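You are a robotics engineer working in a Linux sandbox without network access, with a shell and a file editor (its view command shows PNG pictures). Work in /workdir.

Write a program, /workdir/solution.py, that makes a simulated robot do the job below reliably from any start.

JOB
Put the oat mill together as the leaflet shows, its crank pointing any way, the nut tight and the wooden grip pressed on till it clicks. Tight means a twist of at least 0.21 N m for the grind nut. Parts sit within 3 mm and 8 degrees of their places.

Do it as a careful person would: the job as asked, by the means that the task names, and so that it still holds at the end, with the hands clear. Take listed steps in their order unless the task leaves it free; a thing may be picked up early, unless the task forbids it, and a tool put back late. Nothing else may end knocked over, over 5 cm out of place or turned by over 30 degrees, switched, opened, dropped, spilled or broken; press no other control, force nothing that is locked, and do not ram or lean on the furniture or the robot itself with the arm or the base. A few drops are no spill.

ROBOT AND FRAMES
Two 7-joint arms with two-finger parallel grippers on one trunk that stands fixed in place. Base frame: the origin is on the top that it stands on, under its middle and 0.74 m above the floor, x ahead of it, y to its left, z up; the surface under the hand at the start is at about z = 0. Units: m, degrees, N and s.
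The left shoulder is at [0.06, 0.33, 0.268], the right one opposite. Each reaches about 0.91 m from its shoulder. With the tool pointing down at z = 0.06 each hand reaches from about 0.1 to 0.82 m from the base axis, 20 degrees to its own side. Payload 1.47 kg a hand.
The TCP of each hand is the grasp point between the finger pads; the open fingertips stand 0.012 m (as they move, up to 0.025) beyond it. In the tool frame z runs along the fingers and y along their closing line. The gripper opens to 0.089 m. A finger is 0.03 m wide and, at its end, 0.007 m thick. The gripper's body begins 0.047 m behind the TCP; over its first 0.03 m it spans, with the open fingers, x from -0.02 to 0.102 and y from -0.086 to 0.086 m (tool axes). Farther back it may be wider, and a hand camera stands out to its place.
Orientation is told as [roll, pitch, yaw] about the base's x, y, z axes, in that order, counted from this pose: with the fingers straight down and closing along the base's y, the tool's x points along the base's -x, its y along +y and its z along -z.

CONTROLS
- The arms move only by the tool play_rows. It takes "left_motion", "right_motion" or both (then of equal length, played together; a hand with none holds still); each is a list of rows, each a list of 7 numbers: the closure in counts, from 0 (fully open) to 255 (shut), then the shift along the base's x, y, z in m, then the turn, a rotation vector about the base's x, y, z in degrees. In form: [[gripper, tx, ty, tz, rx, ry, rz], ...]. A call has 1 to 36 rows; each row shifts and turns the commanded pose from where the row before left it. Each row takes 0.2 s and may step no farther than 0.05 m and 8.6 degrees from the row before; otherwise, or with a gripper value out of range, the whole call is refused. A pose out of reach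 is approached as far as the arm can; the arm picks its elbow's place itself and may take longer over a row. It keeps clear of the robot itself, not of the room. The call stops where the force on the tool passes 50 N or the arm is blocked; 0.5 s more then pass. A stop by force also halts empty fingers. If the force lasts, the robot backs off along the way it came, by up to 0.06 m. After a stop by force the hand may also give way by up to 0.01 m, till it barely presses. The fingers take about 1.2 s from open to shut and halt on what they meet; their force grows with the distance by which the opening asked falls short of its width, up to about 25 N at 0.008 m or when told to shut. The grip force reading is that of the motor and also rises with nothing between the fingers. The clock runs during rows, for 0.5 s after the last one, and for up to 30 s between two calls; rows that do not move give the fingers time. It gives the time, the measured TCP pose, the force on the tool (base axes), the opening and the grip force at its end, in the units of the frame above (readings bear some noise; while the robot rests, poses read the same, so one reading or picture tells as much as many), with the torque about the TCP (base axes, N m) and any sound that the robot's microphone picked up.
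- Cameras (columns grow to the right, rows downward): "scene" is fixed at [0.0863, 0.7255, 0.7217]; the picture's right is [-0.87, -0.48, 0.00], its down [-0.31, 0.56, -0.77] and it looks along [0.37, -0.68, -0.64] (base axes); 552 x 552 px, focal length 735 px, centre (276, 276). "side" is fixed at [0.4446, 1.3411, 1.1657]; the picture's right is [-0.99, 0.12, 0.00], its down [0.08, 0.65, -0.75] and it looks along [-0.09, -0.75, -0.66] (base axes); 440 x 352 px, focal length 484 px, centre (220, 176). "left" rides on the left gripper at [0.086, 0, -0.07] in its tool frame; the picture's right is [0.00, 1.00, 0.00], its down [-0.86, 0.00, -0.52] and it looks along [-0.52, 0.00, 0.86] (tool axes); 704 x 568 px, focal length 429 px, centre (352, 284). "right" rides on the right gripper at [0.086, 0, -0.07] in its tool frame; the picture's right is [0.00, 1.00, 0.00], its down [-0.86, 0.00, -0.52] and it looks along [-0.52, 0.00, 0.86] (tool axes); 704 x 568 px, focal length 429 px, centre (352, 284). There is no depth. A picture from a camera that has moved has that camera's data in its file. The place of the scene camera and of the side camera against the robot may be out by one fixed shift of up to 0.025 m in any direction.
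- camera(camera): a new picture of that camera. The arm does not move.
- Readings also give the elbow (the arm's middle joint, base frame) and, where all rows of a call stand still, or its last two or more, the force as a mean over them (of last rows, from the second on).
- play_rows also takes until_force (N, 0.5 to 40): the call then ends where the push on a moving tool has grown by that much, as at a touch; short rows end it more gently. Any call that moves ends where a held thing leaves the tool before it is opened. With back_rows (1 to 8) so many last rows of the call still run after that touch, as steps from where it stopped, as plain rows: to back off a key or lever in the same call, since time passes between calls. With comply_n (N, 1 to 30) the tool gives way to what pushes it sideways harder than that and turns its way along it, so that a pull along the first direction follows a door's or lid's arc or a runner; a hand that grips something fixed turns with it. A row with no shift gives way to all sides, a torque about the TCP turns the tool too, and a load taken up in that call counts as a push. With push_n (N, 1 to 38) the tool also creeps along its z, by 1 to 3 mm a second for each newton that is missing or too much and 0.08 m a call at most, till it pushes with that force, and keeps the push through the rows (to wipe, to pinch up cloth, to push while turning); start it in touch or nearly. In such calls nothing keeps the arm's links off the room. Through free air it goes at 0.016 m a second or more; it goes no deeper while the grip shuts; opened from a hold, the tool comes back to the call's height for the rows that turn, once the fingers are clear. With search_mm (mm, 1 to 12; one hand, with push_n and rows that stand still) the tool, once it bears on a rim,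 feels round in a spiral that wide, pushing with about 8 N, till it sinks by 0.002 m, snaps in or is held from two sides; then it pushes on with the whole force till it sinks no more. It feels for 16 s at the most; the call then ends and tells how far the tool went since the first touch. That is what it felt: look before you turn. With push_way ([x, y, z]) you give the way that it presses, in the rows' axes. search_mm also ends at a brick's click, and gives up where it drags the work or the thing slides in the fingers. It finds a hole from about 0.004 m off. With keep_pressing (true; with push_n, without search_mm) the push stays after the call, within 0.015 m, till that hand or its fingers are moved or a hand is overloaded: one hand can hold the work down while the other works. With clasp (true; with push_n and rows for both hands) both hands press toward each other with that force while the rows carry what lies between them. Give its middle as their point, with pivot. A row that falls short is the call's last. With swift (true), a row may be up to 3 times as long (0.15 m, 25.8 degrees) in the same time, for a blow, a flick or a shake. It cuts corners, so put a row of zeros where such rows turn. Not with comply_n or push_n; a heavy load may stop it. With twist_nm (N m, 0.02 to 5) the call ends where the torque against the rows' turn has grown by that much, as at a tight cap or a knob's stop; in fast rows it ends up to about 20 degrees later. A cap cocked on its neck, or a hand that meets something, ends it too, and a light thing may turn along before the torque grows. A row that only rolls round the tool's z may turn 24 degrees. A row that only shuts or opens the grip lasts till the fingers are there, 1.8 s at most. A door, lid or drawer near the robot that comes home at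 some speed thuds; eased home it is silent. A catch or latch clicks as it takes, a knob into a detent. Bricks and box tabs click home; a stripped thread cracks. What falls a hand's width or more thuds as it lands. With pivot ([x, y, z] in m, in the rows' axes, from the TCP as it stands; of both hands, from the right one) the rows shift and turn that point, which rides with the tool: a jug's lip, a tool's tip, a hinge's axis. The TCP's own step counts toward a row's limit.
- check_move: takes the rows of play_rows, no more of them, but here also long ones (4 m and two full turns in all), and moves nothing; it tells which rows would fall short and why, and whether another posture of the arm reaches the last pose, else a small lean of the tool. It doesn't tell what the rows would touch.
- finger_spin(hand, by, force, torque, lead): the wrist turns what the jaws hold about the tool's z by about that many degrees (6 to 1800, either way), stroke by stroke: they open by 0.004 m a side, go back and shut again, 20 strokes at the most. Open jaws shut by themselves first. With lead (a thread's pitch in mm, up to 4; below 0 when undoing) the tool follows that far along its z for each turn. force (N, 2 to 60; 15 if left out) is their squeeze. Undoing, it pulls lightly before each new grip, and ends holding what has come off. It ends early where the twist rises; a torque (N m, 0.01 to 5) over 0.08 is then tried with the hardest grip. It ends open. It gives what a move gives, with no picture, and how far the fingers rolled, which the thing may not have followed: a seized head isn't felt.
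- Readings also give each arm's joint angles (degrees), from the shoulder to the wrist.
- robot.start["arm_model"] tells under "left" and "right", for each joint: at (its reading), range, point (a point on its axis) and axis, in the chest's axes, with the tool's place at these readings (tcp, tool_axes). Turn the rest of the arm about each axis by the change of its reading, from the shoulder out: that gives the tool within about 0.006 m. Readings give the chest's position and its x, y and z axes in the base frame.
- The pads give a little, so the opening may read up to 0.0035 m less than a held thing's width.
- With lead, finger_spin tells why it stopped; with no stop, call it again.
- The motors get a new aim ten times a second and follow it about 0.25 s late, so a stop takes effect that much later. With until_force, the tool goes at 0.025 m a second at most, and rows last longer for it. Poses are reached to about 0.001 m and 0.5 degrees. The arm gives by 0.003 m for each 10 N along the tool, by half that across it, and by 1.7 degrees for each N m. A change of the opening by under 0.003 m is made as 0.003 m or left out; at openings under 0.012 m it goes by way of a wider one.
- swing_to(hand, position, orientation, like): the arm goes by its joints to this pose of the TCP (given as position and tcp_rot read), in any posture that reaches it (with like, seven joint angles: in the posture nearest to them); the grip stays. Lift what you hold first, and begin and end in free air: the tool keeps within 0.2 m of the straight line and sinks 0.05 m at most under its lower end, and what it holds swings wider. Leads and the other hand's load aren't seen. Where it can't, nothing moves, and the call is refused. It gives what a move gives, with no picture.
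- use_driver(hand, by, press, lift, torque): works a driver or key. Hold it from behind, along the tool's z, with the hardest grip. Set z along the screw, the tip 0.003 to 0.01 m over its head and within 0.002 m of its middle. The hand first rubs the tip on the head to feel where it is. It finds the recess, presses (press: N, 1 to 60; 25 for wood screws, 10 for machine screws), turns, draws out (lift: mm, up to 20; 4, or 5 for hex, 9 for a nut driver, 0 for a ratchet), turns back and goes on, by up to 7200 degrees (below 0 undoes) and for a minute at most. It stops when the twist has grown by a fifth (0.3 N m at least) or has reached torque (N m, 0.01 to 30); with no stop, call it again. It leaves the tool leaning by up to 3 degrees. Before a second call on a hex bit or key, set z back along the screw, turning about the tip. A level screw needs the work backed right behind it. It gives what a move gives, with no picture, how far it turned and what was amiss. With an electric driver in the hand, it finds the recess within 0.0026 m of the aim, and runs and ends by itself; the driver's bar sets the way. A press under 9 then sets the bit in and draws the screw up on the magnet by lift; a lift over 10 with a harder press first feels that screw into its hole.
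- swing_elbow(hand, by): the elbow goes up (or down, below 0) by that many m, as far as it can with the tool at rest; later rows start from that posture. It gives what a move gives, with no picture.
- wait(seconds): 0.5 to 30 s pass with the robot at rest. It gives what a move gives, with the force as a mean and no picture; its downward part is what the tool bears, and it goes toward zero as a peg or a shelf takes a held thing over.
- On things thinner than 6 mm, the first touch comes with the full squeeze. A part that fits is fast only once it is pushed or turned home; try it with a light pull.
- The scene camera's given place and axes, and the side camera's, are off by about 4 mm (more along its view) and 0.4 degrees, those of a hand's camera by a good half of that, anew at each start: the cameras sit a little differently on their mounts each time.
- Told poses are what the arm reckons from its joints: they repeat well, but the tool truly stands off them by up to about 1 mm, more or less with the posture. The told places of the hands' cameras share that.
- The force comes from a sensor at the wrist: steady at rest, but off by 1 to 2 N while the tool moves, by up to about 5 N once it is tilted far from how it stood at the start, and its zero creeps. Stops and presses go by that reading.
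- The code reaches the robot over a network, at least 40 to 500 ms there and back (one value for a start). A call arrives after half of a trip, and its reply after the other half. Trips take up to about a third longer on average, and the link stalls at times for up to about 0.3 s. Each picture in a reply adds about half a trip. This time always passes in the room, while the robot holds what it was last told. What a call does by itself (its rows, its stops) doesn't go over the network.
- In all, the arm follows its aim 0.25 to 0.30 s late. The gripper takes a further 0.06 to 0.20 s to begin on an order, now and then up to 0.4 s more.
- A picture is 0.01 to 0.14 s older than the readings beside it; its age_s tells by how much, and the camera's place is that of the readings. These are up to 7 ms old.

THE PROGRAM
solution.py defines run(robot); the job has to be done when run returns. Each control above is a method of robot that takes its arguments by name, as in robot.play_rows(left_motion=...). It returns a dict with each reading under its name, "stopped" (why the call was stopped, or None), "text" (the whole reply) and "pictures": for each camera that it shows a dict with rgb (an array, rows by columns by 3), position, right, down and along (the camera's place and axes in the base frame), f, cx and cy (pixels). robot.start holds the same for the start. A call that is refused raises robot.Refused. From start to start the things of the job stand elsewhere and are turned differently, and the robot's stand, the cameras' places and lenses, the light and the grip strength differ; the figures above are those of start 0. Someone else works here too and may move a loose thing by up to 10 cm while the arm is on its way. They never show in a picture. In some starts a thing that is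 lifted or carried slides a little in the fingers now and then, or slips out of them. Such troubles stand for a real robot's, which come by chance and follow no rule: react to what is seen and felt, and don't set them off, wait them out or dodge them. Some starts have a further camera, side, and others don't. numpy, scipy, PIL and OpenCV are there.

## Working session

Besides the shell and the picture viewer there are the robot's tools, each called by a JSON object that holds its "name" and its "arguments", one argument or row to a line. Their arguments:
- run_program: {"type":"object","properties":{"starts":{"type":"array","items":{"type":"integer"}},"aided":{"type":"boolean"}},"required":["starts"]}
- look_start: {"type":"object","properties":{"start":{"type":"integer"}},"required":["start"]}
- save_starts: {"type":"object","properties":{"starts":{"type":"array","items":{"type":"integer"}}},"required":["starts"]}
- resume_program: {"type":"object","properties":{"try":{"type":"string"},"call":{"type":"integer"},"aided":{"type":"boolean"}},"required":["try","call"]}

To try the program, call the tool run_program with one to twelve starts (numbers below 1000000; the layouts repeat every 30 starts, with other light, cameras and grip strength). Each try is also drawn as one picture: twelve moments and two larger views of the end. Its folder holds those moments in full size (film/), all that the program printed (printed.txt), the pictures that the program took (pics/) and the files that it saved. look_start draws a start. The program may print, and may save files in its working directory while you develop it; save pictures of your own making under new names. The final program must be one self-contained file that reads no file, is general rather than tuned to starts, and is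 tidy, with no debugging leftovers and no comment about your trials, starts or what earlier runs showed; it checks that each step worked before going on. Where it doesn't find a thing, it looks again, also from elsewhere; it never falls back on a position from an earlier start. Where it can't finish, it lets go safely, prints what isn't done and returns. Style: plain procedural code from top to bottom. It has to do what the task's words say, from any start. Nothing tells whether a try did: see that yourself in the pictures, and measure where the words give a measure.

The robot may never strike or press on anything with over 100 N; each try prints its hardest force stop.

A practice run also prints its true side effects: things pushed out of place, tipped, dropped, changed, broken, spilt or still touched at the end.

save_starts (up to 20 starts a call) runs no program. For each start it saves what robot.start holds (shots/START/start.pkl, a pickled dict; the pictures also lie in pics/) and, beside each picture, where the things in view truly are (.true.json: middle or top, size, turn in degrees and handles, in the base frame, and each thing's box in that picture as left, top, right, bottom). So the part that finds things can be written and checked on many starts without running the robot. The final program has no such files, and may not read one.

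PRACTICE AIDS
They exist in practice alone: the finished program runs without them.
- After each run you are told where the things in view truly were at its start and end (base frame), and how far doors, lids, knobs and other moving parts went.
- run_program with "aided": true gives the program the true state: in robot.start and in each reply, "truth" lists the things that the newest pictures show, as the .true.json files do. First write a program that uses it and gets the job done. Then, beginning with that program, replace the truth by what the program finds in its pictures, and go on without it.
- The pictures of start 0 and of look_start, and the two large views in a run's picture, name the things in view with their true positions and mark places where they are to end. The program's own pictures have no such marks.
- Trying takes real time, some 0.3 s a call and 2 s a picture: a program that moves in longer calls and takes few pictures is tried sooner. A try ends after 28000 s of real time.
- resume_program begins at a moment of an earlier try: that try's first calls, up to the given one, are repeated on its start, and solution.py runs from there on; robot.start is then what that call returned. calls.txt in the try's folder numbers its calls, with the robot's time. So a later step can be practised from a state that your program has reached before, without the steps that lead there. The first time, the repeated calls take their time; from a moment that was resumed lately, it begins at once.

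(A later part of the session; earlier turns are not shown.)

```bash
cd /workdir; cat > show_truth2.py <<'E'
import json,glob,sys,pickle
rows={}
for s in range(30):
    th={}
    for c in ['scene','side','left','right']:
        try: d=json.load(open(f'shots/{s}/pics/000_{c}.true.json'))
        except: continue
        for t in d['things']:
            key=t['name']+(('L' if t['centre'][1]>0 else 'R') if t['name']=='parts board' else '')
            th[key]=t
    for k,t in th.items():
        rows.setdefault(k,[]).append(f"{s}:{t['centre']} y{t.get('yaw')} t{t.get('tilt')}".replace(', ',','))
for k,v in rows.items():
    print('==',k,len(v)); print(' | '.join(v))
E
python3 show_truth2.py
```

```text
== mill stand 30
0:[0.413,-0.018,0.085] y-164.0 t0 | 1:[0.216,-0.03,0.085] y72.0 t0 | 2:[0.352,-0.061,0.085] y-49.0 t0 | 3:[0.281,-0.06,0.085] y17.0 t0 | 4:[0.25,-0.053,0.085] y-165.0 t0 | 5:[0.41,-0.021,0.085] y-158.0 t0 | 6:[0.35,-0.059,0.085] y-88.0 t0 | 7:[0.436,0.001,0.085] y-4.0 t0 | 8:[0.201,-0.116,0.085] y-153.0 t0 | 9:[0.424,-0.023,0.085] y163.0 t0 | 10:[0.213,0.055,0.085] y-6.0 t0 | 11:[0.344,-0.071,0.085] y96.0 t0 | 12:[0.337,0.199,0.085] y109.0 t0 | 13:[0.343,-0.068,0.085] y-96.0 t0 | 14:[0.381,-0.047,0.085] y95.0 t0 | 15:[0.39,-0.044,0.085] y93.0 t0 | 16:[0.292,-0.116,0.085] y-99.0 t0 | 17:[0.282,-0.097,0.085] y140.0 t0 | 18:[0.422,0.018,0.085] y-60.0 t0 | 19:[0.348,-0.081,0.085] y-104.0 t0 | 20:[0.408,-0.019,0.085] y-116.0 t0 | 21:[0.33,-0.072,0.085] y65.0 t0 | 22:[0.197,0.039,0.085] y-29.0 t0 | 23:[0.325,-0.162,0.085] y100.0 t0 | 24:[0.404,0.142,0.085] y-107.0 t0 | 25:[0.412,0.129,0.085] y-179.0 t0 | 26:[0.324,-0.076,0.085] y104.0 t0 | 27:[0.247,-0.026,0.085] y-47.0 t0 | 28:[0.313,-0.064,0.085] y3.0 t0 | 29:[0.361,-0.097,0.085] y109.0 t0
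== flour pan 30
0:[0.452,0.319,0.023] y-166.0 t0 | 1:[0.339,0.374,0.023] y111.0 t0 | 2:[0.483,0.261,0.023] y-117.0 t0 | 3:[0.451,0.335,0.022] y-103.0 t9 | 4:[0.455,0.273,0.023] y52.0 t0 | 5:[0.459,0.356,0.023] y-33.0 t0 | 6:[0.337,0.344,0.023] y96.0 t0 | 7:[0.433,0.24,0.023] y-170.0 t0 | 8:[0.347,0.276,0.023] y-157.0 t0 | 9:[0.423,0.235,0.023] y-54.0 t0 | 10:[0.342,0.35,0.023] y26.0 t0 | 11:[0.431,0.265,0.023] y86.0 t0 | 12:[0.408,0.457,0.023] y91.0 t0 | 13:[0.434,0.266,0.023] y-123.0 t0 | 14:[0.435,0.2,0.023] y-106.0 t0 | 15:[0.435,0.382,0.023] y19.0 t0 | 16:[0.422,0.228,0.023] y76.0 t0 | 17:[0.37,0.23,0.023] y39.0 t0 | 18:[0.466,0.388,0.023] y-62.0 t0 | 19:[0.473,0.238,0.023] y-18.0 t0 | 20:[0.506,0.298,0.023] y92.0 t0 | 21:[0.473,0.266,0.023] y180.0 t10 | 22:[0.322,0.238,0.023] y-19.0 t0 | 23:[0.385,0.223,0.023] y-151.0 t0 | 24:[0.484,0.431,0.023] y-166.0 t0 | 25:[0.401,0.465,0.023] y-140.0 t0 | 26:[0.379,0.227,0.023] y-73.0 t0 | 27:[0.453,0.296,0.023] y-8.0 t0 | 28:[0.445,0.286,0.023] y157.0 t0 | 29:[0.471,0.221,0.023] y69.0 t0
== grey bed stone 30
0:[0.312,0.207,0.019] y-100.0 t0 | 1:[0.18,0.204,0.019] y-13.0 t0 | 2:[0.234,0.123,0.009] y103.0 t0 | 3:[0.213,0.131,0.016] y-128.0 t16 | 4:[0.271,0.168,0.019] y-170.0 t0 | 5:[0.235,0.23,0.009] y-134.0 t0 | 6:[0.209,0.146,0.015] y157.0 t13 | 7:[0.241,0.278,0.009] y1.0 t0 | 8:[0.206,0.088,0.019] y137.0 t0 | 9:[0.233,0.216,0.009] y125.0 t0 | 10:[0.139,0.222,0.009] y-88.0 t0 | 11:[0.261,0.157,0.019] y-123.0 t0 | 12:[0.273,0.355,0.019] y-90.0 t0 | 13:[0.223,0.138,0.019] y47.0 t0 | 14:[0.294,0.217,0.019] y-166.0 t0 | 15:[0.322,0.185,0.019] y-83.0 t0 | 16:[0.21,0.135,0.016] y-138.0 t15 | 17:[0.208,0.092,0.019] y-136.0 t0 | 18:[0.284,0.254,0.019] y-86.0 t0 | 19:[0.24,0.167,0.009] y152.0 t0 | 20:[0.323,0.205,0.019] y-90.0 t0 | 21:[0.193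,0.133,0.009] y-146.0 t0 | 22:[0.159,0.2,0.016] y-46.0 t15 | 23:[0.236,0.183,0.019] y-66.0 t0 | 24:[0.323,0.305,0.019] y-90.0 t0 | 25:[0.311,0.328,0.019] y-95.0 t0 | 26:[0.254,0.187,0.019] y10.0 t0 | 27:[0.237,0.19,0.019] y-176.0 t0 | 28:[0.189,0.208,0.009] y-123.0 t0 | 29:[0.237,0.172,0.009] y12.0 t0
== square drive sleeve 30
0:[0.468,-0.345,0.044] y-90.0 t0 | 1:[0.368,-0.345,0.044] y-90.0 t0 | 2:[0.457,-0.453,0.044] y-93.0 t0 | 3:[0.418,-0.395,0.044] y-90.0 t0 | 4:[0.418,-0.395,0.044] y-90.0 t0 | 5:[0.468,-0.345,0.044] y-90.0 t0 | 6:[0.418,-0.395,0.044] y-90.0 t0 | 7:[0.467,-0.336,0.044] y-82.0 t0 | 8:[0.368,-0.445,0.044] y-90.0 t0 | 9:[0.478,-0.337,0.044] y-92.0 t0 | 10:[0.368,-0.345,0.044] y-90.0 t0 | 11:[0.418,-0.397,0.044] y-93.0 t0 | 12:[0.418,-0.195,0.044] y-90.0 t0 | 13:[0.418,-0.395,0.044] y-90.0 t0 | 14:[0.484,-0.366,0.044] y-87.0 t0 | 15:[0.472,-0.349,0.044] y-94.0 t0 | 16:[0.418,-0.445,0.044] y-90.0 t0 | 17:[0.368,-0.445,0.044] y-90.0 t0 | 18:[0.464,-0.363,0.044] y-95.0 t0 | 19:[0.468,-0.445,0.044] y-90.0 t0 | 20:[0.46,-0.33,0.044] y-90.0 t0 | 21:[0.418,-0.395,0.044] y-90.0 t0 | 22:[0.368,-0.345,0.044] y-90.0 t0 | 23:[0.42,-0.483,0.044] y-90.0 t0 | 24:[0.468,-0.245,0.044] y-90.0 t0 | 25:[0.479,-0.252,0.044] y-88.0 t0 | 26:[0.427,-0.382,0.044] y-85.0 t0 | 27:[0.418,-0.395,0.044] y-90.0 t0 | 28:[0.418,-0.395,0.044] y-90.0 t0 | 29:[0.468,-0.445,0.044] y-90.0 t0
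== beige runner stone 29
0:[0.244,0.258,0.016] y-24.0 t11 | 1:[0.198,0.3,0.021] y-80.0 t0 | 2:[0.28,0.233,0.02] y-17.0 t20 | 3:[0.246,0.233,0.021] y-68.0 t0 | 4:[0.185,0.149,0.011] y95.0 t0 | 5:[0.318,0.318,0.021] y-91.0 t0 | 6:[0.186,0.23,0.011] y91.0 t0 | 7:[0.318,0.305,0.021] y-90.0 t0 | 8:[0.141,0.224,0.011] y131.0 t0 | 9:[0.265,0.304,0.019] y86.0 t18 | 10:[0.218,0.305,0.021] y-90.0 t0 | 11:[0.228,0.255,0.021] y42.0 t0 | 12:[0.191,0.37,0.011] y-34.0 t0 | 13:[0.214,0.249,0.018] y-138.0 t15 | 14:[0.265,0.316,0.019] y125.0 t17 | 15:[0.275,0.288,0.021] y-135.0 t0 | 16:[0.262,0.238,0.021] y-15.0 t0 | 17:[0.133,0.211,0.011] y-107.0 t0 | 18:[0.289,0.334,0.021] y-23.0 t0 | 19:[0.318,0.205,0.021] y-90.0 t0 | 20:[0.289,0.309,0.021] y-94.0 t0 | 21:[0.199,0.234,0.011] y164.0 t0 | 23:[0.205,0.103,0.016] y177.0 t11 | 24:[0.24,0.329,0.011] y29.0 t0 | 25:[0.234,0.394,0.011] y-70.0 t0 | 26:[0.244,0.26,0.021] y14.0 t0 | 27:[0.199,0.287,0.011] y-155.0 t0 | 28:[0.272,0.253,0.021] y-91.0 t0 | 29:[0.322,0.21,0.021] y-100.0 t0
== copper hopper 30
0:[0.404,-0.252,0.026] y166.0 t0 | 1:[0.288,-0.215,0.026] y-90.0 t0 | 2:[0.392,-0.337,0.026] y-111.0 t0 | 3:[0.248,-0.43,0.026] y173.0 t0 | 4:[0.278,-0.24,0.026] y108.0 t0 | 5:[0.388,-0.215,0.026] y-90.0 t0 | 6:[0.285,-0.236,0.026] y-47.0 t0 | 7:[0.298,-0.355,0.026] y-10.0 t0 | 8:[0.298,-0.344,0.026] y51.0 t0 | 9:[0.36,-0.172,0.026] y-100.0 t0 | 10:[0.288,-0.215,0.026] y-90.0 t0 | 11:[0.349,-0.431,0.026] y107.0 t0 | 12:[0.284,-0.107,0.026] y2.0 t0 | 13:[0.27,-0.235,0.026] y78.0 t0 | 14:[0.388,-0.272,0.026] y-174.0 t0 | 15:[0.307,-0.392,0.024] y74.0 t26 | 16:[0.327,-0.34,0.026] y13.0 t0 | 17:[0.272,-0.472,0.026] y146.0 t0 | 18:[0.401,-0.183,0.026] y-177.0 t0 | 19:[0.388,-0.265,0.026] y-96.0 t0 | 20:[0.384,-0.18,0.026] y25.0 t0 | 21:[0.318,-0.231,0.026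] y140.0 t0 | 22:[0.306,-0.362,0.026] y133.0 t0 | 23:[0.335,-0.335,0.026] y-121.0 t0 | 24:[0.394,-0.146,0.026] y-116.0 t0 | 25:[0.397,-0.183,0.026] y-177.0 t0 | 26:[0.288,-0.429,0.026] y45.0 t0 | 27:[0.343,-0.215,0.026] y-77.0 t0 | 28:[0.34,-0.294,0.026] y73.0 t0 | 29:[0.404,-0.454,0.026] y3.0 t0
== black crank 30
0:[0.468,-0.224,0.033] y-90.0 t0 | 1:[0.368,-0.224,0.033] y-90.0 t0 | 2:[0.463,-0.332,0.033] y-93.0 t0 | 3:[0.418,-0.274,0.033] y-90.0 t0 | 4:[0.418,-0.274,0.033] y-90.0 t0 | 5:[0.468,-0.224,0.033] y-90.0 t0 | 6:[0.418,-0.274,0.033] y-90.0 t0 | 7:[0.45,-0.216,0.033] y-82.0 t0 | 8:[0.368,-0.324,0.033] y-90.0 t0 | 9:[0.482,-0.216,0.033] y-92.0 t0 | 10:[0.368,-0.224,0.033] y-90.0 t0 | 11:[0.425,-0.276,0.033] y-93.0 t0 | 12:[0.418,-0.074,0.033] y-90.0 t0 | 13:[0.418,-0.274,0.033] y-90.0 t0 | 14:[0.478,-0.245,0.033] y-87.0 t0 | 15:[0.48,-0.228,0.033] y-94.0 t0 | 16:[0.418,-0.324,0.033] y-90.0 t0 | 17:[0.368,-0.324,0.033] y-90.0 t0 | 18:[0.473,-0.243,0.033] y-95.0 t0 | 19:[0.468,-0.324,0.033] y-90.0 t0 | 20:[0.459,-0.209,0.033] y-90.0 t0 | 21:[0.418,-0.274,0.033] y-90.0 t0 | 22:[0.368,-0.224,0.033] y-90.0 t0 | 23:[0.42,-0.362,0.033] y-90.0 t0 | 24:[0.468,-0.124,0.033] y-90.0 t0 | 25:[0.475,-0.131,0.033] y-88.0 t0 | 26:[0.417,-0.261,0.033] y-85.0 t0 | 27:[0.418,-0.274,0.033] y-90.0 t0 | 28:[0.418,-0.274,0.033] y-90.0 t0 | 29:[0.468,-0.324,0.033] y-90.0 t0
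== white collar 29
0:[0.31,-0.204,0.015] y120.0 t0 | 1:[0.101,-0.243,0.005] y102.0 t0 | 2:[0.311,-0.376,0.015] y-93.0 t0 | 3:[0.183,-0.327,0.005] y-125.0 t0 | 5:[0.235,-0.227,0.005] y10.0 t0 | 6:[0.238,-0.353,0.015] y-136.0 t0 | 7:[0.298,-0.217,0.015] y-25.0 t0 | 8:[0.167,-0.348,0.011] y41.0 t40 | 9:[0.172,-0.256,0.005] y-159.0 t0 | 10:[0.166,-0.288,0.01] y75.0 t37 | 11:[0.262,-0.367,0.015] y103.0 t0 | 12:[0.194,-0.052,0.005] y-147.0 t0 | 13:[0.257,-0.369,0.015] y-116.0 t0 | 14:[0.242,-0.259,0.005] y-49.0 t0 | 15:[0.283,-0.186,0.012] y79.0 t48 | 16:[0.203,-0.424,0.005] y-2.0 t0 | 17:[0.168,-0.365,0.011] y82.0 t41 | 18:[0.295,-0.247,0.015] y144.0 t0 | 19:[0.152,-0.345,0.005] y11.0 t0 | 20:[0.304,-0.304,0.015] y-84.0 t0 | 21:[0.162,-0.237,0.005] y-169.0 t0 | 22:[0.213,-0.188,0.015] y167.0 t0 | 23:[0.153,-0.399,0.005] y-16.0 t0 | 24:[0.161,-0.128,0.005] y-118.0 t0 | 25:[0.308,-0.159,0.015] y128.0 t0 | 26:[0.219,-0.282,0.012] y-84.0 t45 | 27:[0.218,-0.37,0.011] y30.0 t46 | 28:[0.214,-0.294,0.01] y-158.0 t33 | 29:[0.194,-0.331,0.005] y133.0 t0
== grind nut 29
0:[0.264,-0.322,0.011] y150.0 t44 | 1:[0.19,-0.276,0.018] y57.0 t0 | 2:[0.272,-0.34,0.018] y82.0 t0 | 3:[0.211,-0.243,0.009] y-106.0 t15 | 5:[0.262,-0.316,0.01] y40.0 t36 | 6:[0.211,-0.286,0.009] y-126.0 t17 | 7:[0.241,-0.24,0.008] y77.0 t0 | 8:[0.213,-0.305,0.018] y-90.0 t0 | 9:[0.247,-0.238,0.008] y-41.0 t0 | 10:[0.186,-0.207,0.018] y-90.0 t0 | 11:[0.221,-0.26,0.012] y-83.0 t46 | 12:[0.201,-0.167,0.008] y159.0 t0 | 13:[0.191,-0.296,0.008] y-121.0 t0 | 14:[0.22,-0.209,0.008] y-4.0 t0 | 15:[0.304,-0.249,0.018] y-123.0 t0 | 16:[0.247,-0.32,0.018] y-113.0 t0 | 17:[0.217,-0.368,0.018] y75.0 t0 | 18:[0.258,-0.188,0.008] y46.0 t0 | 19:[0.306,-0.385,0.018] y-33.0 t0 | 20:[0.252,-0.228,0.009] y-67.0 t16 | 21:[0.165,-0.292,0.008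] y-72.0 t0 | 22:[0.126,-0.249,0.008] y-171.0 t0 | 23:[0.259,-0.379,0.018] y-94.0 t0 | 24:[0.234,-0.194,0.008] y23.0 t0 | 25:[0.246,-0.193,0.008] y-99.0 t0 | 26:[0.253,-0.33,0.018] y-143.0 t0 | 27:[0.23,-0.257,0.018] y145.0 t0 | 28:[0.262,-0.344,0.018] y-135.0 t0 | 29:[0.265,-0.316,0.013] y-142.0 t54
== wooden grip 30
0:[0.494,-0.117,0.013] y76.0 t82 | 1:[0.34,-0.424,0.017] y-107.0 t131 | 2:[0.305,-0.43,0.023] y26.0 t90 | 3:[0.347,-0.349,0.023] y110.0 t90 | 4:[0.482,-0.225,0.016] y-15.0 t180 | 5:[0.417,-0.353,0.023] y-137.0 t90 | 6:[0.292,-0.372,0.023] y-21.0 t90 | 7:[0.4,-0.273,0.023] y85.0 t90 | 8:[0.405,-0.435,0.023] y46.0 t90 | 9:[0.42,-0.207,0.023] y-168.0 t90 | 10:[0.311,-0.333,0.023] y14.0 t90 | 11:[0.505,-0.358,0.013] y28.0 t90 | 12:[0.486,-0.162,0.013] y15.0 t90 | 13:[0.369,-0.304,0.023] y-116.0 t90 | 14:[0.414,-0.395,0.023] y-111.0 t90 | 15:[0.472,-0.431,0.013] y-130.0 t90 | 16:[0.427,-0.487,0.023] y-151.0 t90 | 17:[0.226,-0.275,0.023] y155.0 t90 | 18:[0.401,-0.392,0.023] y80.0 t90 | 19:[0.308,-0.455,0.023] y-37.0 t90 | 20:[0.372,-0.292,0.023] y143.0 t90 | 21:[0.287,-0.384,0.023] y178.0 t90 | 22:[0.22,-0.285,0.023] y145.0 t90 | 23:[0.299,-0.496,0.023] y28.0 t90 | 24:[0.42,-0.281,0.023] y134.0 t90 | 25:[0.328,-0.292,0.023] y145.0 t90 | 26:[0.469,-0.402,0.023] y-72.0 t90 | 27:[0.272,-0.414,0.023] y-42.0 t90 | 28:[0.276,-0.406,0.023] y22.0 t90 | 29:[0.299,-0.427,0.023] y-35.0 t90
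== parts boardL 30
0:[0.393,0.263,0.005] y-100.0 t0 | 1:[0.277,0.283,0.005] y-80.0 t0 | 2:[0.406,0.191,0.005] y-89.0 t0 | 3:[0.348,0.218,0.005] y-93.0 t0 | 4:[0.352,0.225,0.005] y-94.0 t0 | 5:[0.392,0.286,0.005] y-91.0 t0 | 6:[0.335,0.242,0.005] y-83.0 t0 | 7:[0.393,0.275,0.005] y-90.0 t0 | 8:[0.293,0.175,0.005] y-90.0 t0 | 9:[0.393,0.275,0.005] y-90.0 t0 | 10:[0.293,0.275,0.005] y-90.0 t0 | 11:[0.347,0.212,0.005] y-87.0 t0 | 12:[0.343,0.425,0.005] y-90.0 t0 | 13:[0.345,0.223,0.005] y-94.0 t0 | 14:[0.392,0.263,0.005] y-92.0 t0 | 15:[0.383,0.263,0.005] y-83.0 t0 | 16:[0.343,0.175,0.005] y-90.0 t0 | 17:[0.289,0.181,0.005] y-82.0 t0 | 18:[0.396,0.295,0.005] y-86.0 t0 | 19:[0.393,0.175,0.005] y-90.0 t0 | 20:[0.393,0.275,0.005] y-90.0 t0 | 21:[0.348,0.198,0.005] y-92.0 t0 | 22:[0.293,0.275,0.005] y-90.0 t0 | 23:[0.354,0.133,0.005] y-91.0 t0 | 24:[0.393,0.375,0.005] y-90.0 t0 | 25:[0.388,0.391,0.005] y-95.0 t0 | 26:[0.332,0.255,0.005] y-81.0 t0 | 27:[0.346,0.237,0.005] y-93.0 t0 | 28:[0.347,0.221,0.005] y-91.0 t0 | 29:[0.39,0.168,0.005] y-100.0 t0
== oat mill leaflet 30
0:[0.643,0.0,0.133] y-90.0 t0 | 1:[0.55,-0.03,0.133] y-90.0 t0 | 2:[0.643,-0.1,0.133] y-90.0 t0 | 3:[0.601,-0.036,0.133] y-90.0 t0 | 4:[0.593,-0.05,0.133] y-90.0 t0 | 5:[0.634,0.017,0.133] y-91.0 t0 | 6:[0.589,-0.074,0.133] y-93.0 t0 | 7:[0.637,-0.027,0.133] y-90.0 t0 | 8:[0.542,-0.143,0.133] y-88.0 t0 | 9:[0.649,-0.019,0.133] y-90.0 t0 | 10:[0.536,-0.054,0.133] y-88.0 t0 | 11:[0.593,-0.05,0.133] y-90.0 t0 | 12:[0.598,0.201,0.133] y-90.0 t0 | 13:[0.587,-0.044,0.133] y-90.0 t0 | 14:[0.648,-0.003,0.133] y-91.0 t0 | 15:[0.652,-0.008,0.133] y-90.0 t0 | 16:[0.582,-0.119,0.133] y-90.0 t0 | 17:[0.543,-0.1,0.133] y-90.0 t0 | 18:[0.643,0.0,0.133] y-90.0 t0 | 19:[0.651,-0.108,0.133] y-90.0 t0 | 20:[0.646,-0.048,0.133] y-90.0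 t0 | 21:[0.598,-0.04,0.133] y-90.0 t0 | 22:[0.543,-0.022,0.133] y-90.0 t0 | 23:[0.595,-0.052,0.133] y-91.0 t0 | 24:[0.633,0.095,0.133] y-91.0 t0 | 25:[0.645,0.101,0.133] y-91.0 t0 | 26:[0.594,-0.057,0.133] y-90.0 t0 | 27:[0.595,-0.054,0.133] y-90.0 t0 | 28:[0.588,-0.025,0.133] y-89.0 t0 | 29:[0.653,-0.095,0.133] y-90.0 t0
== parts boardR 30
0:[0.393,-0.275,0.013] y-90.0 t0 | 1:[0.293,-0.275,0.013] y-90.0 t0 | 2:[0.386,-0.38,0.013] y-93.0 t0 | 3:[0.343,-0.325,0.013] y-90.0 t0 | 4:[0.343,-0.325,0.013] y-90.0 t0 | 5:[0.393,-0.275,0.013] y-90.0 t0 | 6:[0.343,-0.325,0.013] y-90.0 t0 | 7:[0.383,-0.277,0.013] y-82.0 t0 | 8:[0.293,-0.375,0.013] y-90.0 t0 | 9:[0.405,-0.264,0.013] y-92.0 t0 | 10:[0.293,-0.275,0.013] y-90.0 t0 | 11:[0.347,-0.322,0.013] y-93.0 t0 | 12:[0.343,-0.125,0.013] y-90.0 t0 | 13:[0.343,-0.325,0.013] y-90.0 t0 | 14:[0.406,-0.3,0.013] y-87.0 t0 | 15:[0.402,-0.274,0.013] y-94.0 t0 | 16:[0.343,-0.375,0.013] y-90.0 t0 | 17:[0.293,-0.375,0.013] y-90.0 t0 | 18:[0.394,-0.288,0.013] y-95.0 t0 | 19:[0.393,-0.375,0.013] y-90.0 t0 | 20:[0.384,-0.261,0.013] y-90.0 t0 | 21:[0.343,-0.325,0.013] y-90.0 t0 | 22:[0.293,-0.275,0.013] y-90.0 t0 | 23:[0.345,-0.413,0.013] y-90.0 t0 | 24:[0.393,-0.175,0.013] y-90.0 t0 | 25:[0.402,-0.185,0.013] y-88.0 t0 | 26:[0.347,-0.318,0.013] y-85.0 t0 | 27:[0.343,-0.325,0.013] y-90.0 t0 | 28:[0.343,-0.325,0.013] y-90.0 t0 | 29:[0.393,-0.375,0.013] y-90.0 t0
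== teal washcloth 24
0:[0.355,-0.48,0.023] yNone tNone | 1:[0.255,-0.48,0.023] yNone tNone | 2:[0.355,-0.58,0.023] yNone tNone | 3:[0.305,-0.53,0.023] yNone tNone | 4:[0.305,-0.53,0.023] yNone tNone | 5:[0.355,-0.48,0.023] yNone tNone | 6:[0.305,-0.53,0.023] yNone tNone | 8:[0.255,-0.58,0.023] yNone tNone | 9:[0.355,-0.48,0.023] yNone tNone | 11:[0.305,-0.53,0.023] yNone tNone | 12:[0.305,-0.33,0.023] yNone tNone | 13:[0.305,-0.53,0.023] yNone tNone | 14:[0.355,-0.48,0.023] yNone tNone | 15:[0.355,-0.48,0.023] yNone tNone | 17:[0.255,-0.58,0.023] yNone tNone | 19:[0.355,-0.58,0.023] yNone tNone | 20:[0.355,-0.48,0.023] yNone tNone | 21:[0.305,-0.53,0.023] yNone tNone | 22:[0.255,-0.48,0.023] yNone tNone | 23:[0.305,-0.63,0.023] yNone tNone | 25:[0.355,-0.38,0.023] yNone tNone | 27:[0.305,-0.53,0.023] yNone tNone | 28:[0.305,-0.53,0.023] yNone tNone | 29:[0.355,-0.58,0.023] yNone tNone
```

```bash
cd /workdir; mkdir -p v; python3 -c "
import pickle,numpy as np,cv2
for k in range(2):
    ims=[]
    for s in range(k*15,k*15+15):
        d=pickle.load(open(f'shots/{s}/start.pkl','rb'))
        im=cv2.resize(d['pictures']['scene']['rgb'],(400,400),interpolation=cv2.INTER_AREA).copy()
        cv2.putText(im,str(s),(5,25),0,0.9,(255,0,0),2)
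        ims.append(im)
    M=np.vstack([np.hstack(ims[i*5:i*5+5]) for i in range(3)])
    cv2.imwrite(f'v/scenes{k}.png',M[:,:,::-1])
"
```

```text
(no output)
```

View /workdir/v/scenes0.png

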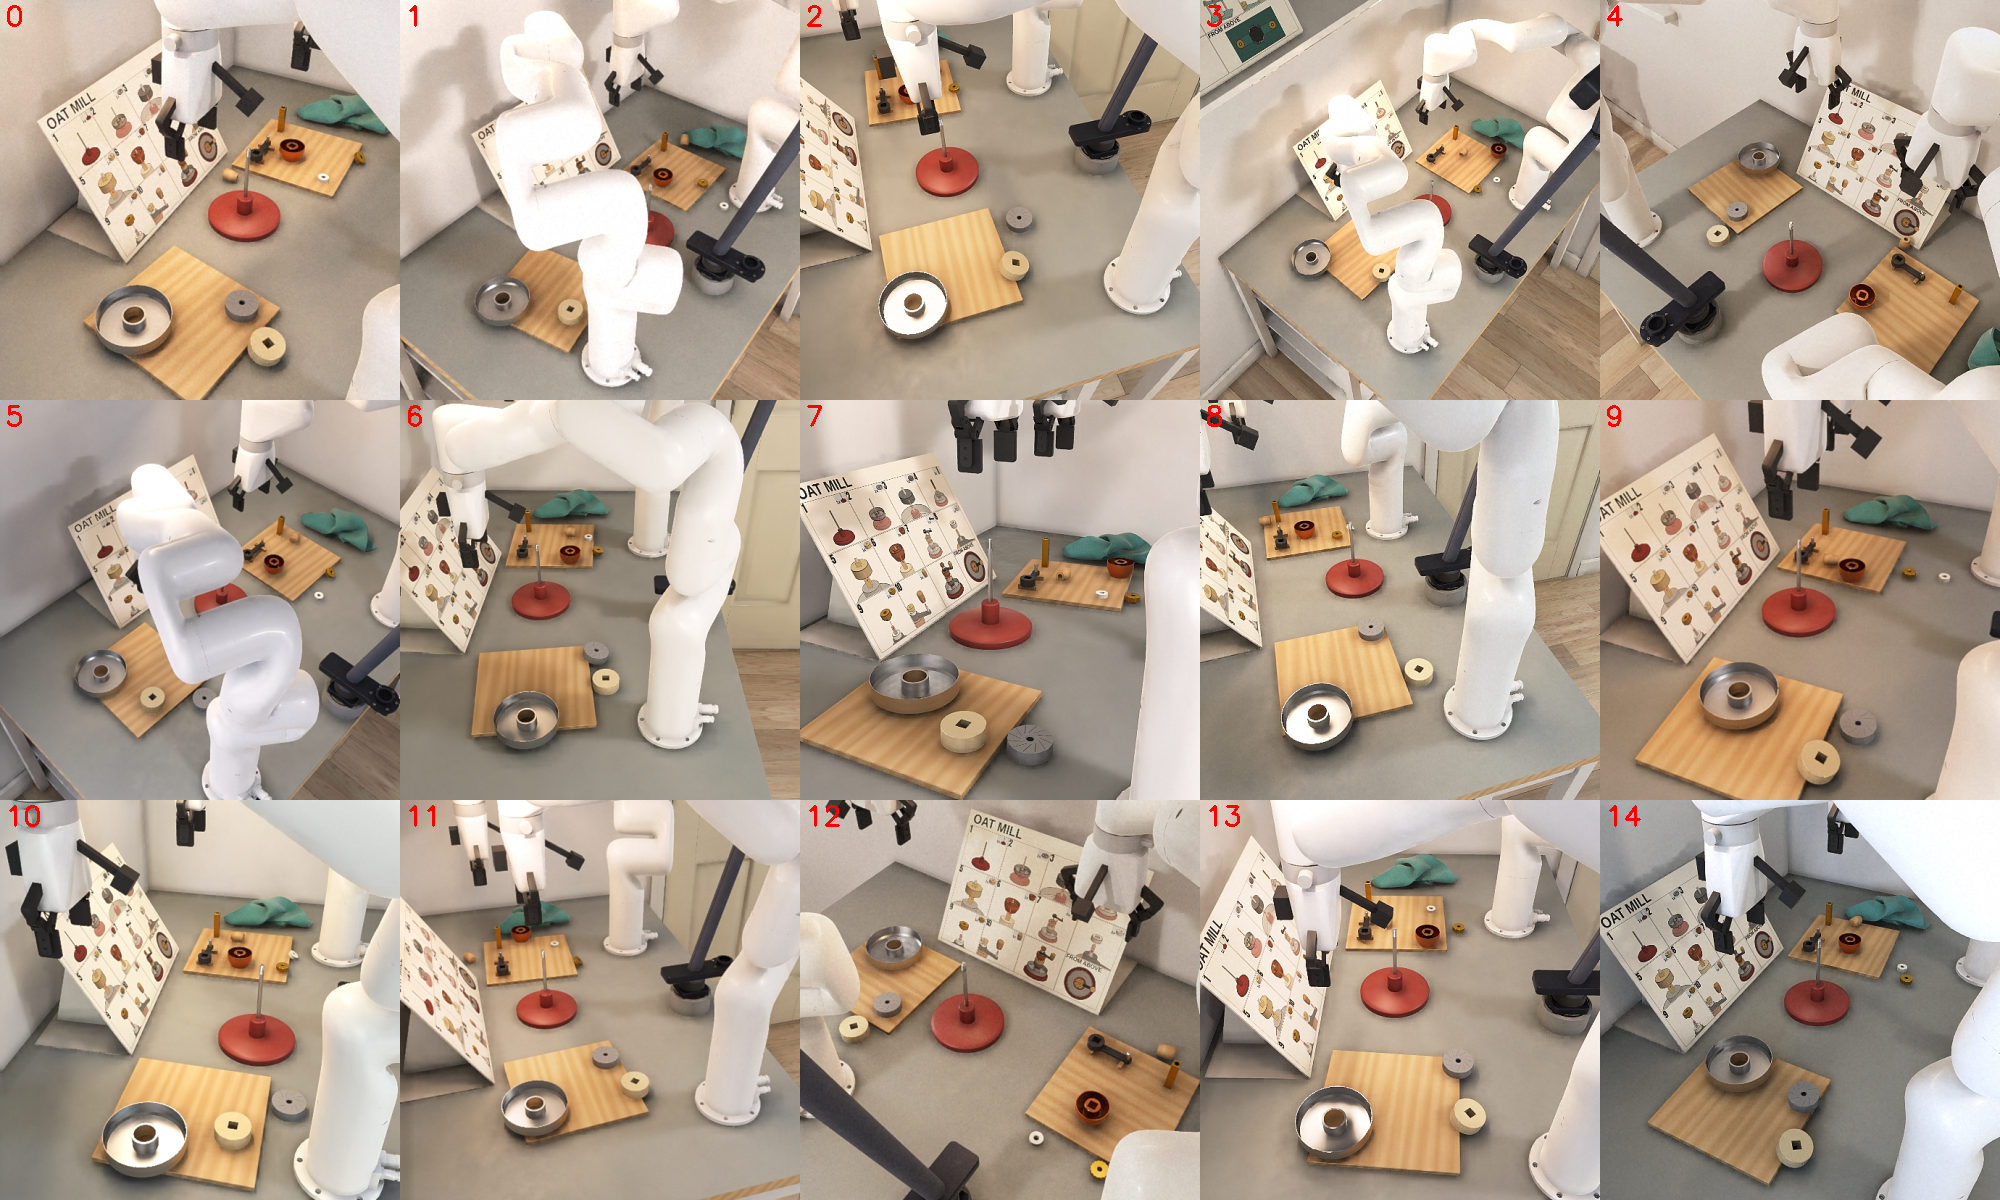

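```bash
cd /workdir; cat > solution.py <<'E'
import numpy as np, os, sys, math, pickle
from scipy.spatial.transform import Rotation as Rot
R0=np.diag([-1.,1,-1])
def rot_of(rpy): return Rot.from_euler('xyz',rpy,degrees=True).as_matrix()@R0
S={}
def go(robot,h,p,R,g=0):
    st=S['r']
    p0=np.array(st[h+'_position']);Ra=rot_of(st[h+'_tcp_rot'])
    d=np.array(p)-p0; rv=Rot.from_matrix(R@Ra.T).as_rotvec(degrees=True)
    n=int(max(1,math.ceil(np.linalg.norm(d)/0.04),math.ceil(np.linalg.norm(rv)/8)))
    r=robot.play_rows(**{h+'_motion':[[g,*(d/n),*(rv/n)]]*n})
    S['r']=r
    print(r['text'])
    return r
def run(robot):
    print(os.getcwd(), os.listdir('.'), os.path.exists('/workdir/shots'))
    S['r']=robot.start
    print(robot.start.keys())
    T={t['name']:t for t in robot.start['truth']} if isinstance(robot.start['truth'],list) else robot.start['truth']
    print(robot.start['truth'])
    go(robot,'right',[0.36,-0.33,0.3],rot_of([0,0,0]))
    for y in (0.12,0.0):
      for z,x in ((0.24,0.52),(0.17,0.47)):
        go(robot,'left',[x,y+0.0,z+0.08] if y==0 else [x,y,z+0.03],rot_of([0,-20,0]))
        r=robot.camera(camera='left'); print(r.keys(), r['text'])
    go(robot,'left',[0.4,0.3,0.3],rot_of([0,0,0]))
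    for z,x in ((0.24,0.52),(0.17,0.47)):
        go(robot,'right',[x,-0.13,z+0.03],rot_of([0,-20,0]))
        r=robot.camera(camera='right')
E
```

```text
(no output)
```

{"name": "run_program", "arguments": {
  "starts": [0],
  "aided": true
}}

```text
start 0: the program ran to its end; ended at 22 s after 14 calls; force stops 0; side effects: none; picture: runs/003_start0/film.png
truly, at the start (base frame, m): mill stand middle [0.413, -0.018, 0.085], turned -164.0 degrees; flour pan middle [0.452, 0.319, 0.023], turned -166.0 degrees; grey bed stone middle [0.312, 0.207, 0.019], turned -100.0 degrees; square drive sleeve middle [0.468, -0.345, 0.044], turned -90.0 degrees; beige runner stone middle [0.244, 0.258, 0.016], turned -24.0 degrees; copper hopper middle [0.404, -0.252, 0.026], turned 166.0 degrees; black crank middle [0.468, -0.224, 0.033], turned -90.0 degrees; white collar middle [0.31, -0.204, 0.015], turned 120.0 degrees; grind nut middle [0.264, -0.322, 0.011], turned 150.0 degrees; wooden grip middle [0.494, -0.117, 0.013], turned 76.0 degrees; parts board middle [0.393, 0.263, 0.005], turned -100.0 degrees; oat mill leaflet middle [0.643, 0.0, 0.133], turned -90.0 degrees; parts board middle [0.393, -0.275, 0.013], turned -90.0 degrees; teal washcloth middle [0.355, -0.48, 0.023], its own corners [[0.35, -0.489, 0.003], [0.463, -0.502, 0.005], [0.404, -0.533, 0.036], [0.226, -0.507, 0.003]], 26% lying open
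truly, at the end (base frame, m): mill stand middle [0.413, -0.018, 0.085], turned -164.0 degrees; flour pan middle [0.452, 0.319, 0.023], turned -166.0 degrees; grey bed stone middle [0.312, 0.207, 0.019], turned -100.0 degrees; square drive sleeve middle [0.468, -0.345, 0.044], turned -90.0 degrees; beige runner stone middle [0.244, 0.258, 0.016], turned -24.0 degrees; copper hopper middle [0.404, -0.252, 0.026], turned 166.0 degrees; black crank middle [0.468, -0.224, 0.033], turned -90.0 degrees; white collar middle [0.31, -0.204, 0.015], turned 120.0 degrees; grind nut middle [0.264, -0.322, 0.011], turned 150.0 degrees; wooden grip middle [0.494, -0.117, 0.013], turned 76.0 degrees; oat mill leaflet middle [0.643, 0.0, 0.133], turned -90.0 degrees; parts board middle [0.393, -0.275, 0.013], turned -90.0 degrees; parts board middle [0.393, 0.263, 0.005], turned -100.0 degrees; teal washcloth middle [0.355, -0.48, 0.023], its own corners [[0.35, -0.489, 0.003], [0.463, -0.502, 0.005], [0.404, -0.533, 0.036], [0.226, -0.507, 0.003]], 26% lying open
 -0.4859, 0.5042]
left joints allow a turn about the tool's z of: [50.0, -300.0]
chest position: [0.0, -0.0001, 0.2679]
chest axes: [[1.0, 0.0, 0.0], [0.0, 1.0, 0.0], [0.0, 0.0, 1.0]]
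dict_keys(['stopped', 'text', 'taken', 'truth', 'pictures']) taken
t: 15.5
left_position: [0.4008, 0.2996, 0.2996]
left_tcp_rot: [0.0, 0.1, 0.0]
left_force: [-0.7, -0.1, 0.0]
left_torque: [0.0, -0.11, 0.0]
left_grip_width: 0.0887
left_grip_force: 0.0
left_joint angles: [34.3, -29.4, -23.2, 130.2, -11.5, 77.6, -163.7]
left_elbow: [-0.0131, 0.405, 0.5469]
right_position: [0.3606, -0.3298, 0.3002]
right_tcp_rot: [0.0, 0.1, -0.1]
right_force: [0.0, 0.0, 0.0]
right_torque: [-0.01, 0.0, 0.0]
right_grip_width: 0.0887
right_grip_force: 0.1
right_joint angles: [49.7, -45.6, -34.7, 135.0, -24.0, 85.6, -154.0]
right_elbow: [-0.0328, -0.4859, 0.5042]
left joints allow a turn about the tool's z of: [80.0, -360.0]
chest position: [0.0, -0.0001, 0.2679]
chest axes: [[1.0, 0.0, 0.0], [0.0, 1.0, 0.0], [0.0, 0.0, 1.0]]
t: 18.7
left_position: [0.4007, 0.2996, 0.2996]
left_tcp_rot: [0.0, 0.1, 0.0]
left_force: [-0.6, 0.1, -0.1]
left_torque: [-0.02, -0.09, 0.0]
left_grip_width: 0.0887
left_grip_force: 0.0
left_joint angles: [34.3, -29.4, -23.2, 130.2, -11.5, 77.6, -163.7]
left_elbow: [-0.0131, 0.405, 0.5469]
right_position: [0.5199, -0.1309, 0.2702]
right_tcp_rot: [-0.1, -20.0, -0.2]
right_force: [-0.2, 0.2, 0.1]
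right_torque: [-0.03, -0.01, -0.01]
right_grip_width: 0.0887
right_grip_force: 0.1
right_joint angles: [62.3, -9.4, -34.1, 124.1, -19.9, 47.4, -140.7]
right_elbow: [0.0837, -0.3481, 0.5641]
right joints allow a turn about the tool's z of: [320.0, -60.0]
chest position: [0.0, -0.0001, 0.2679]
chest axes: [[1.0, 0.0, 0.0], [0.0, 1.0, 0.0], [0.0, 0.0, 1.0]]
t: 21.1
left_position: [0.4007, 0.2997, 0.2996]
left_tcp_rot: [0.0, 0.1, 0.0]
left_force: [-0.7, 0.1, 0.1]
left_torque: [-0.02, -0.11, 0.0]
left_grip_width: 0.0887
left_grip_force: 0.2
left_joint angles: [34.3, -29.4, -23.2, 130.2, -11.5, 77.6, -163.7]
left_elbow: [-0.0131, 0.405, 0.5469]
right_position: [0.4696, -0.1304, 0.1996]
right_tcp_rot: [0.0, -20.1, 0.3]
right_force: [0.0, 0.3, 0.0]
right_torque: [-0.05, 0.0, -0.01]
right_grip_width: 0.0887
right_grip_force: 0.0
right_joint angles: [60.2, -13.0, -30.7, 139.3, -27.5, 37.0, -131.2]
right_elbow: [0.072, -0.362, 0.5642]
right joints allow a turn about the tool's z of: [320.0, -70.0]
chest position: [0.0, -0.0001, 0.2679]
chest axes: [[1.0, 0.0, 0.0], [0.0, 1.0, 0.0], [0.0, 0.0, 1.0]]
```

```bash
cd /workdir; ls -R runs/003_start0 | head -60; head -c 1500 runs/003_start0/printed.txt; cat runs/003_start0/calls.txt
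```

```text
runs/003_start0:
calls.txt
film
film.png
pics
printed.txt
solution.py

runs/003_start0/film:
00_0s.png
01_0s.png
02_7s.png
03_7s.png
04_7s.png
05_12s.png
06_12s.png
07_19s.png
08_19s.png
09_19s.png
10_22s.png
11_22s.png

runs/003_start0/pics:
000_left.json
000_left.png
000_right.json
000_right.png
000_scene.json
000_scene.png
000_side.json
000_side.png
003_left.json
003_left.png
006_left.json
006_left.png
008_left.json
008_left.png
010_left.json
010_left.png
015_right.json
015_right.png
017_right.json
017_right.png
/workdir/runs/003_start0 ['.link', 'solution.py', 'printed.txt', 'pics'] True
dict_keys(['stopped', 'text', 't', 'left_position', 'left_tcp_rot', 'left_force', 'left_torque', 'left_grip_width', 'left_grip_force', 'left_joint angles', 'left_elbow', 'right_position', 'right_tcp_rot', 'right_force', 'right_torque', 'right_grip_width', 'right_grip_force', 'right_joint angles', 'right_elbow', 'chest position', 'chest axes', 'truth', 'pictures', 'arm_model'])
[{'name': 'mill stand', 'centre': [0.413, -0.018, 0.085], 'size': [0.148, 0.148, 0.17], 'yaw': -164.0, 'tilt': 0, 'foot_top_z': [0.0, 0.17]}, {'name': 'flour pan', 'centre': [0.452, 0.319, 0.023], 'size': [0.124, 0.124, 0.026], 'yaw': -166.0, 'tilt': 0, 'foot_top_z': [0.01, 0.036]}, {'name': 'grey bed stone', 'centre': [0.312, 0.207, 0.019], 'size': [0.056, 0.056, 0.018], 'yaw': -100.0, 'tilt': 0, 'foot_top_z': [0.01, 0.028]}, {'name': 'square drive sleeve', 'centre': [0.468, -0.345, 0.044], 'size': [0.014, 0.014, 0.067], 'yaw': -90.0, 'tilt': 0, 'foot_top_z': [0.01, 0.077]}, {'name': 'beige runner stone', 'centre': [0.244, 0.258, 0.016], 'size': [0.056, 0.056, 0.022], 'yaw': -24.0, 'tilt': 11, 'foot_top_z': [-0.001, 0.033]}, {'name': 'copper hopper', 'centre': [0.404, -0.252, 0.026], 'size': [0.058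, 0.058, 0.032], 'yaw': 166.0, 'tilt': 0, 'foot_top_z': [0.01, 0.042]}, {'name': 'black crank', 'centre': [0.468, -0.224, 0.033], 'size': [0.09, 0.032, 0.025], 'yaw': -90.0, 'tilt': 0, 'foot_top_z': [0.02, 0.045]}, {'name': 'white c1 2.6 s play_rows
2 4.2 s play_rows
3 4.7 s camera
4 6.5 s play_rows
5 7.0 s camera
6 9.2 s play_rows
7 9.7 s camera
8 11.5 s play_rows
9 11.9 s camera
10 15.5 s play_rows
11 18.7 s play_rows
12 19.3 s camera
13 21.1 s play_rows
14 21.8 s camera
```

```bash
cd /workdir; python3 -c "
import cv2,numpy as np
P='runs/003_start0/pics/'
ims=[cv2.imread(P+n+'.png')[::-1,::-1] for n in ['003_left','008_left','015_right','006_left','010_left','017_right']]
cv2.imwrite('v/a.png',np.vstack([np.hstack(ims[:3]),np.hstack(ims[3:])]))
"
```

```text
(no output)
```

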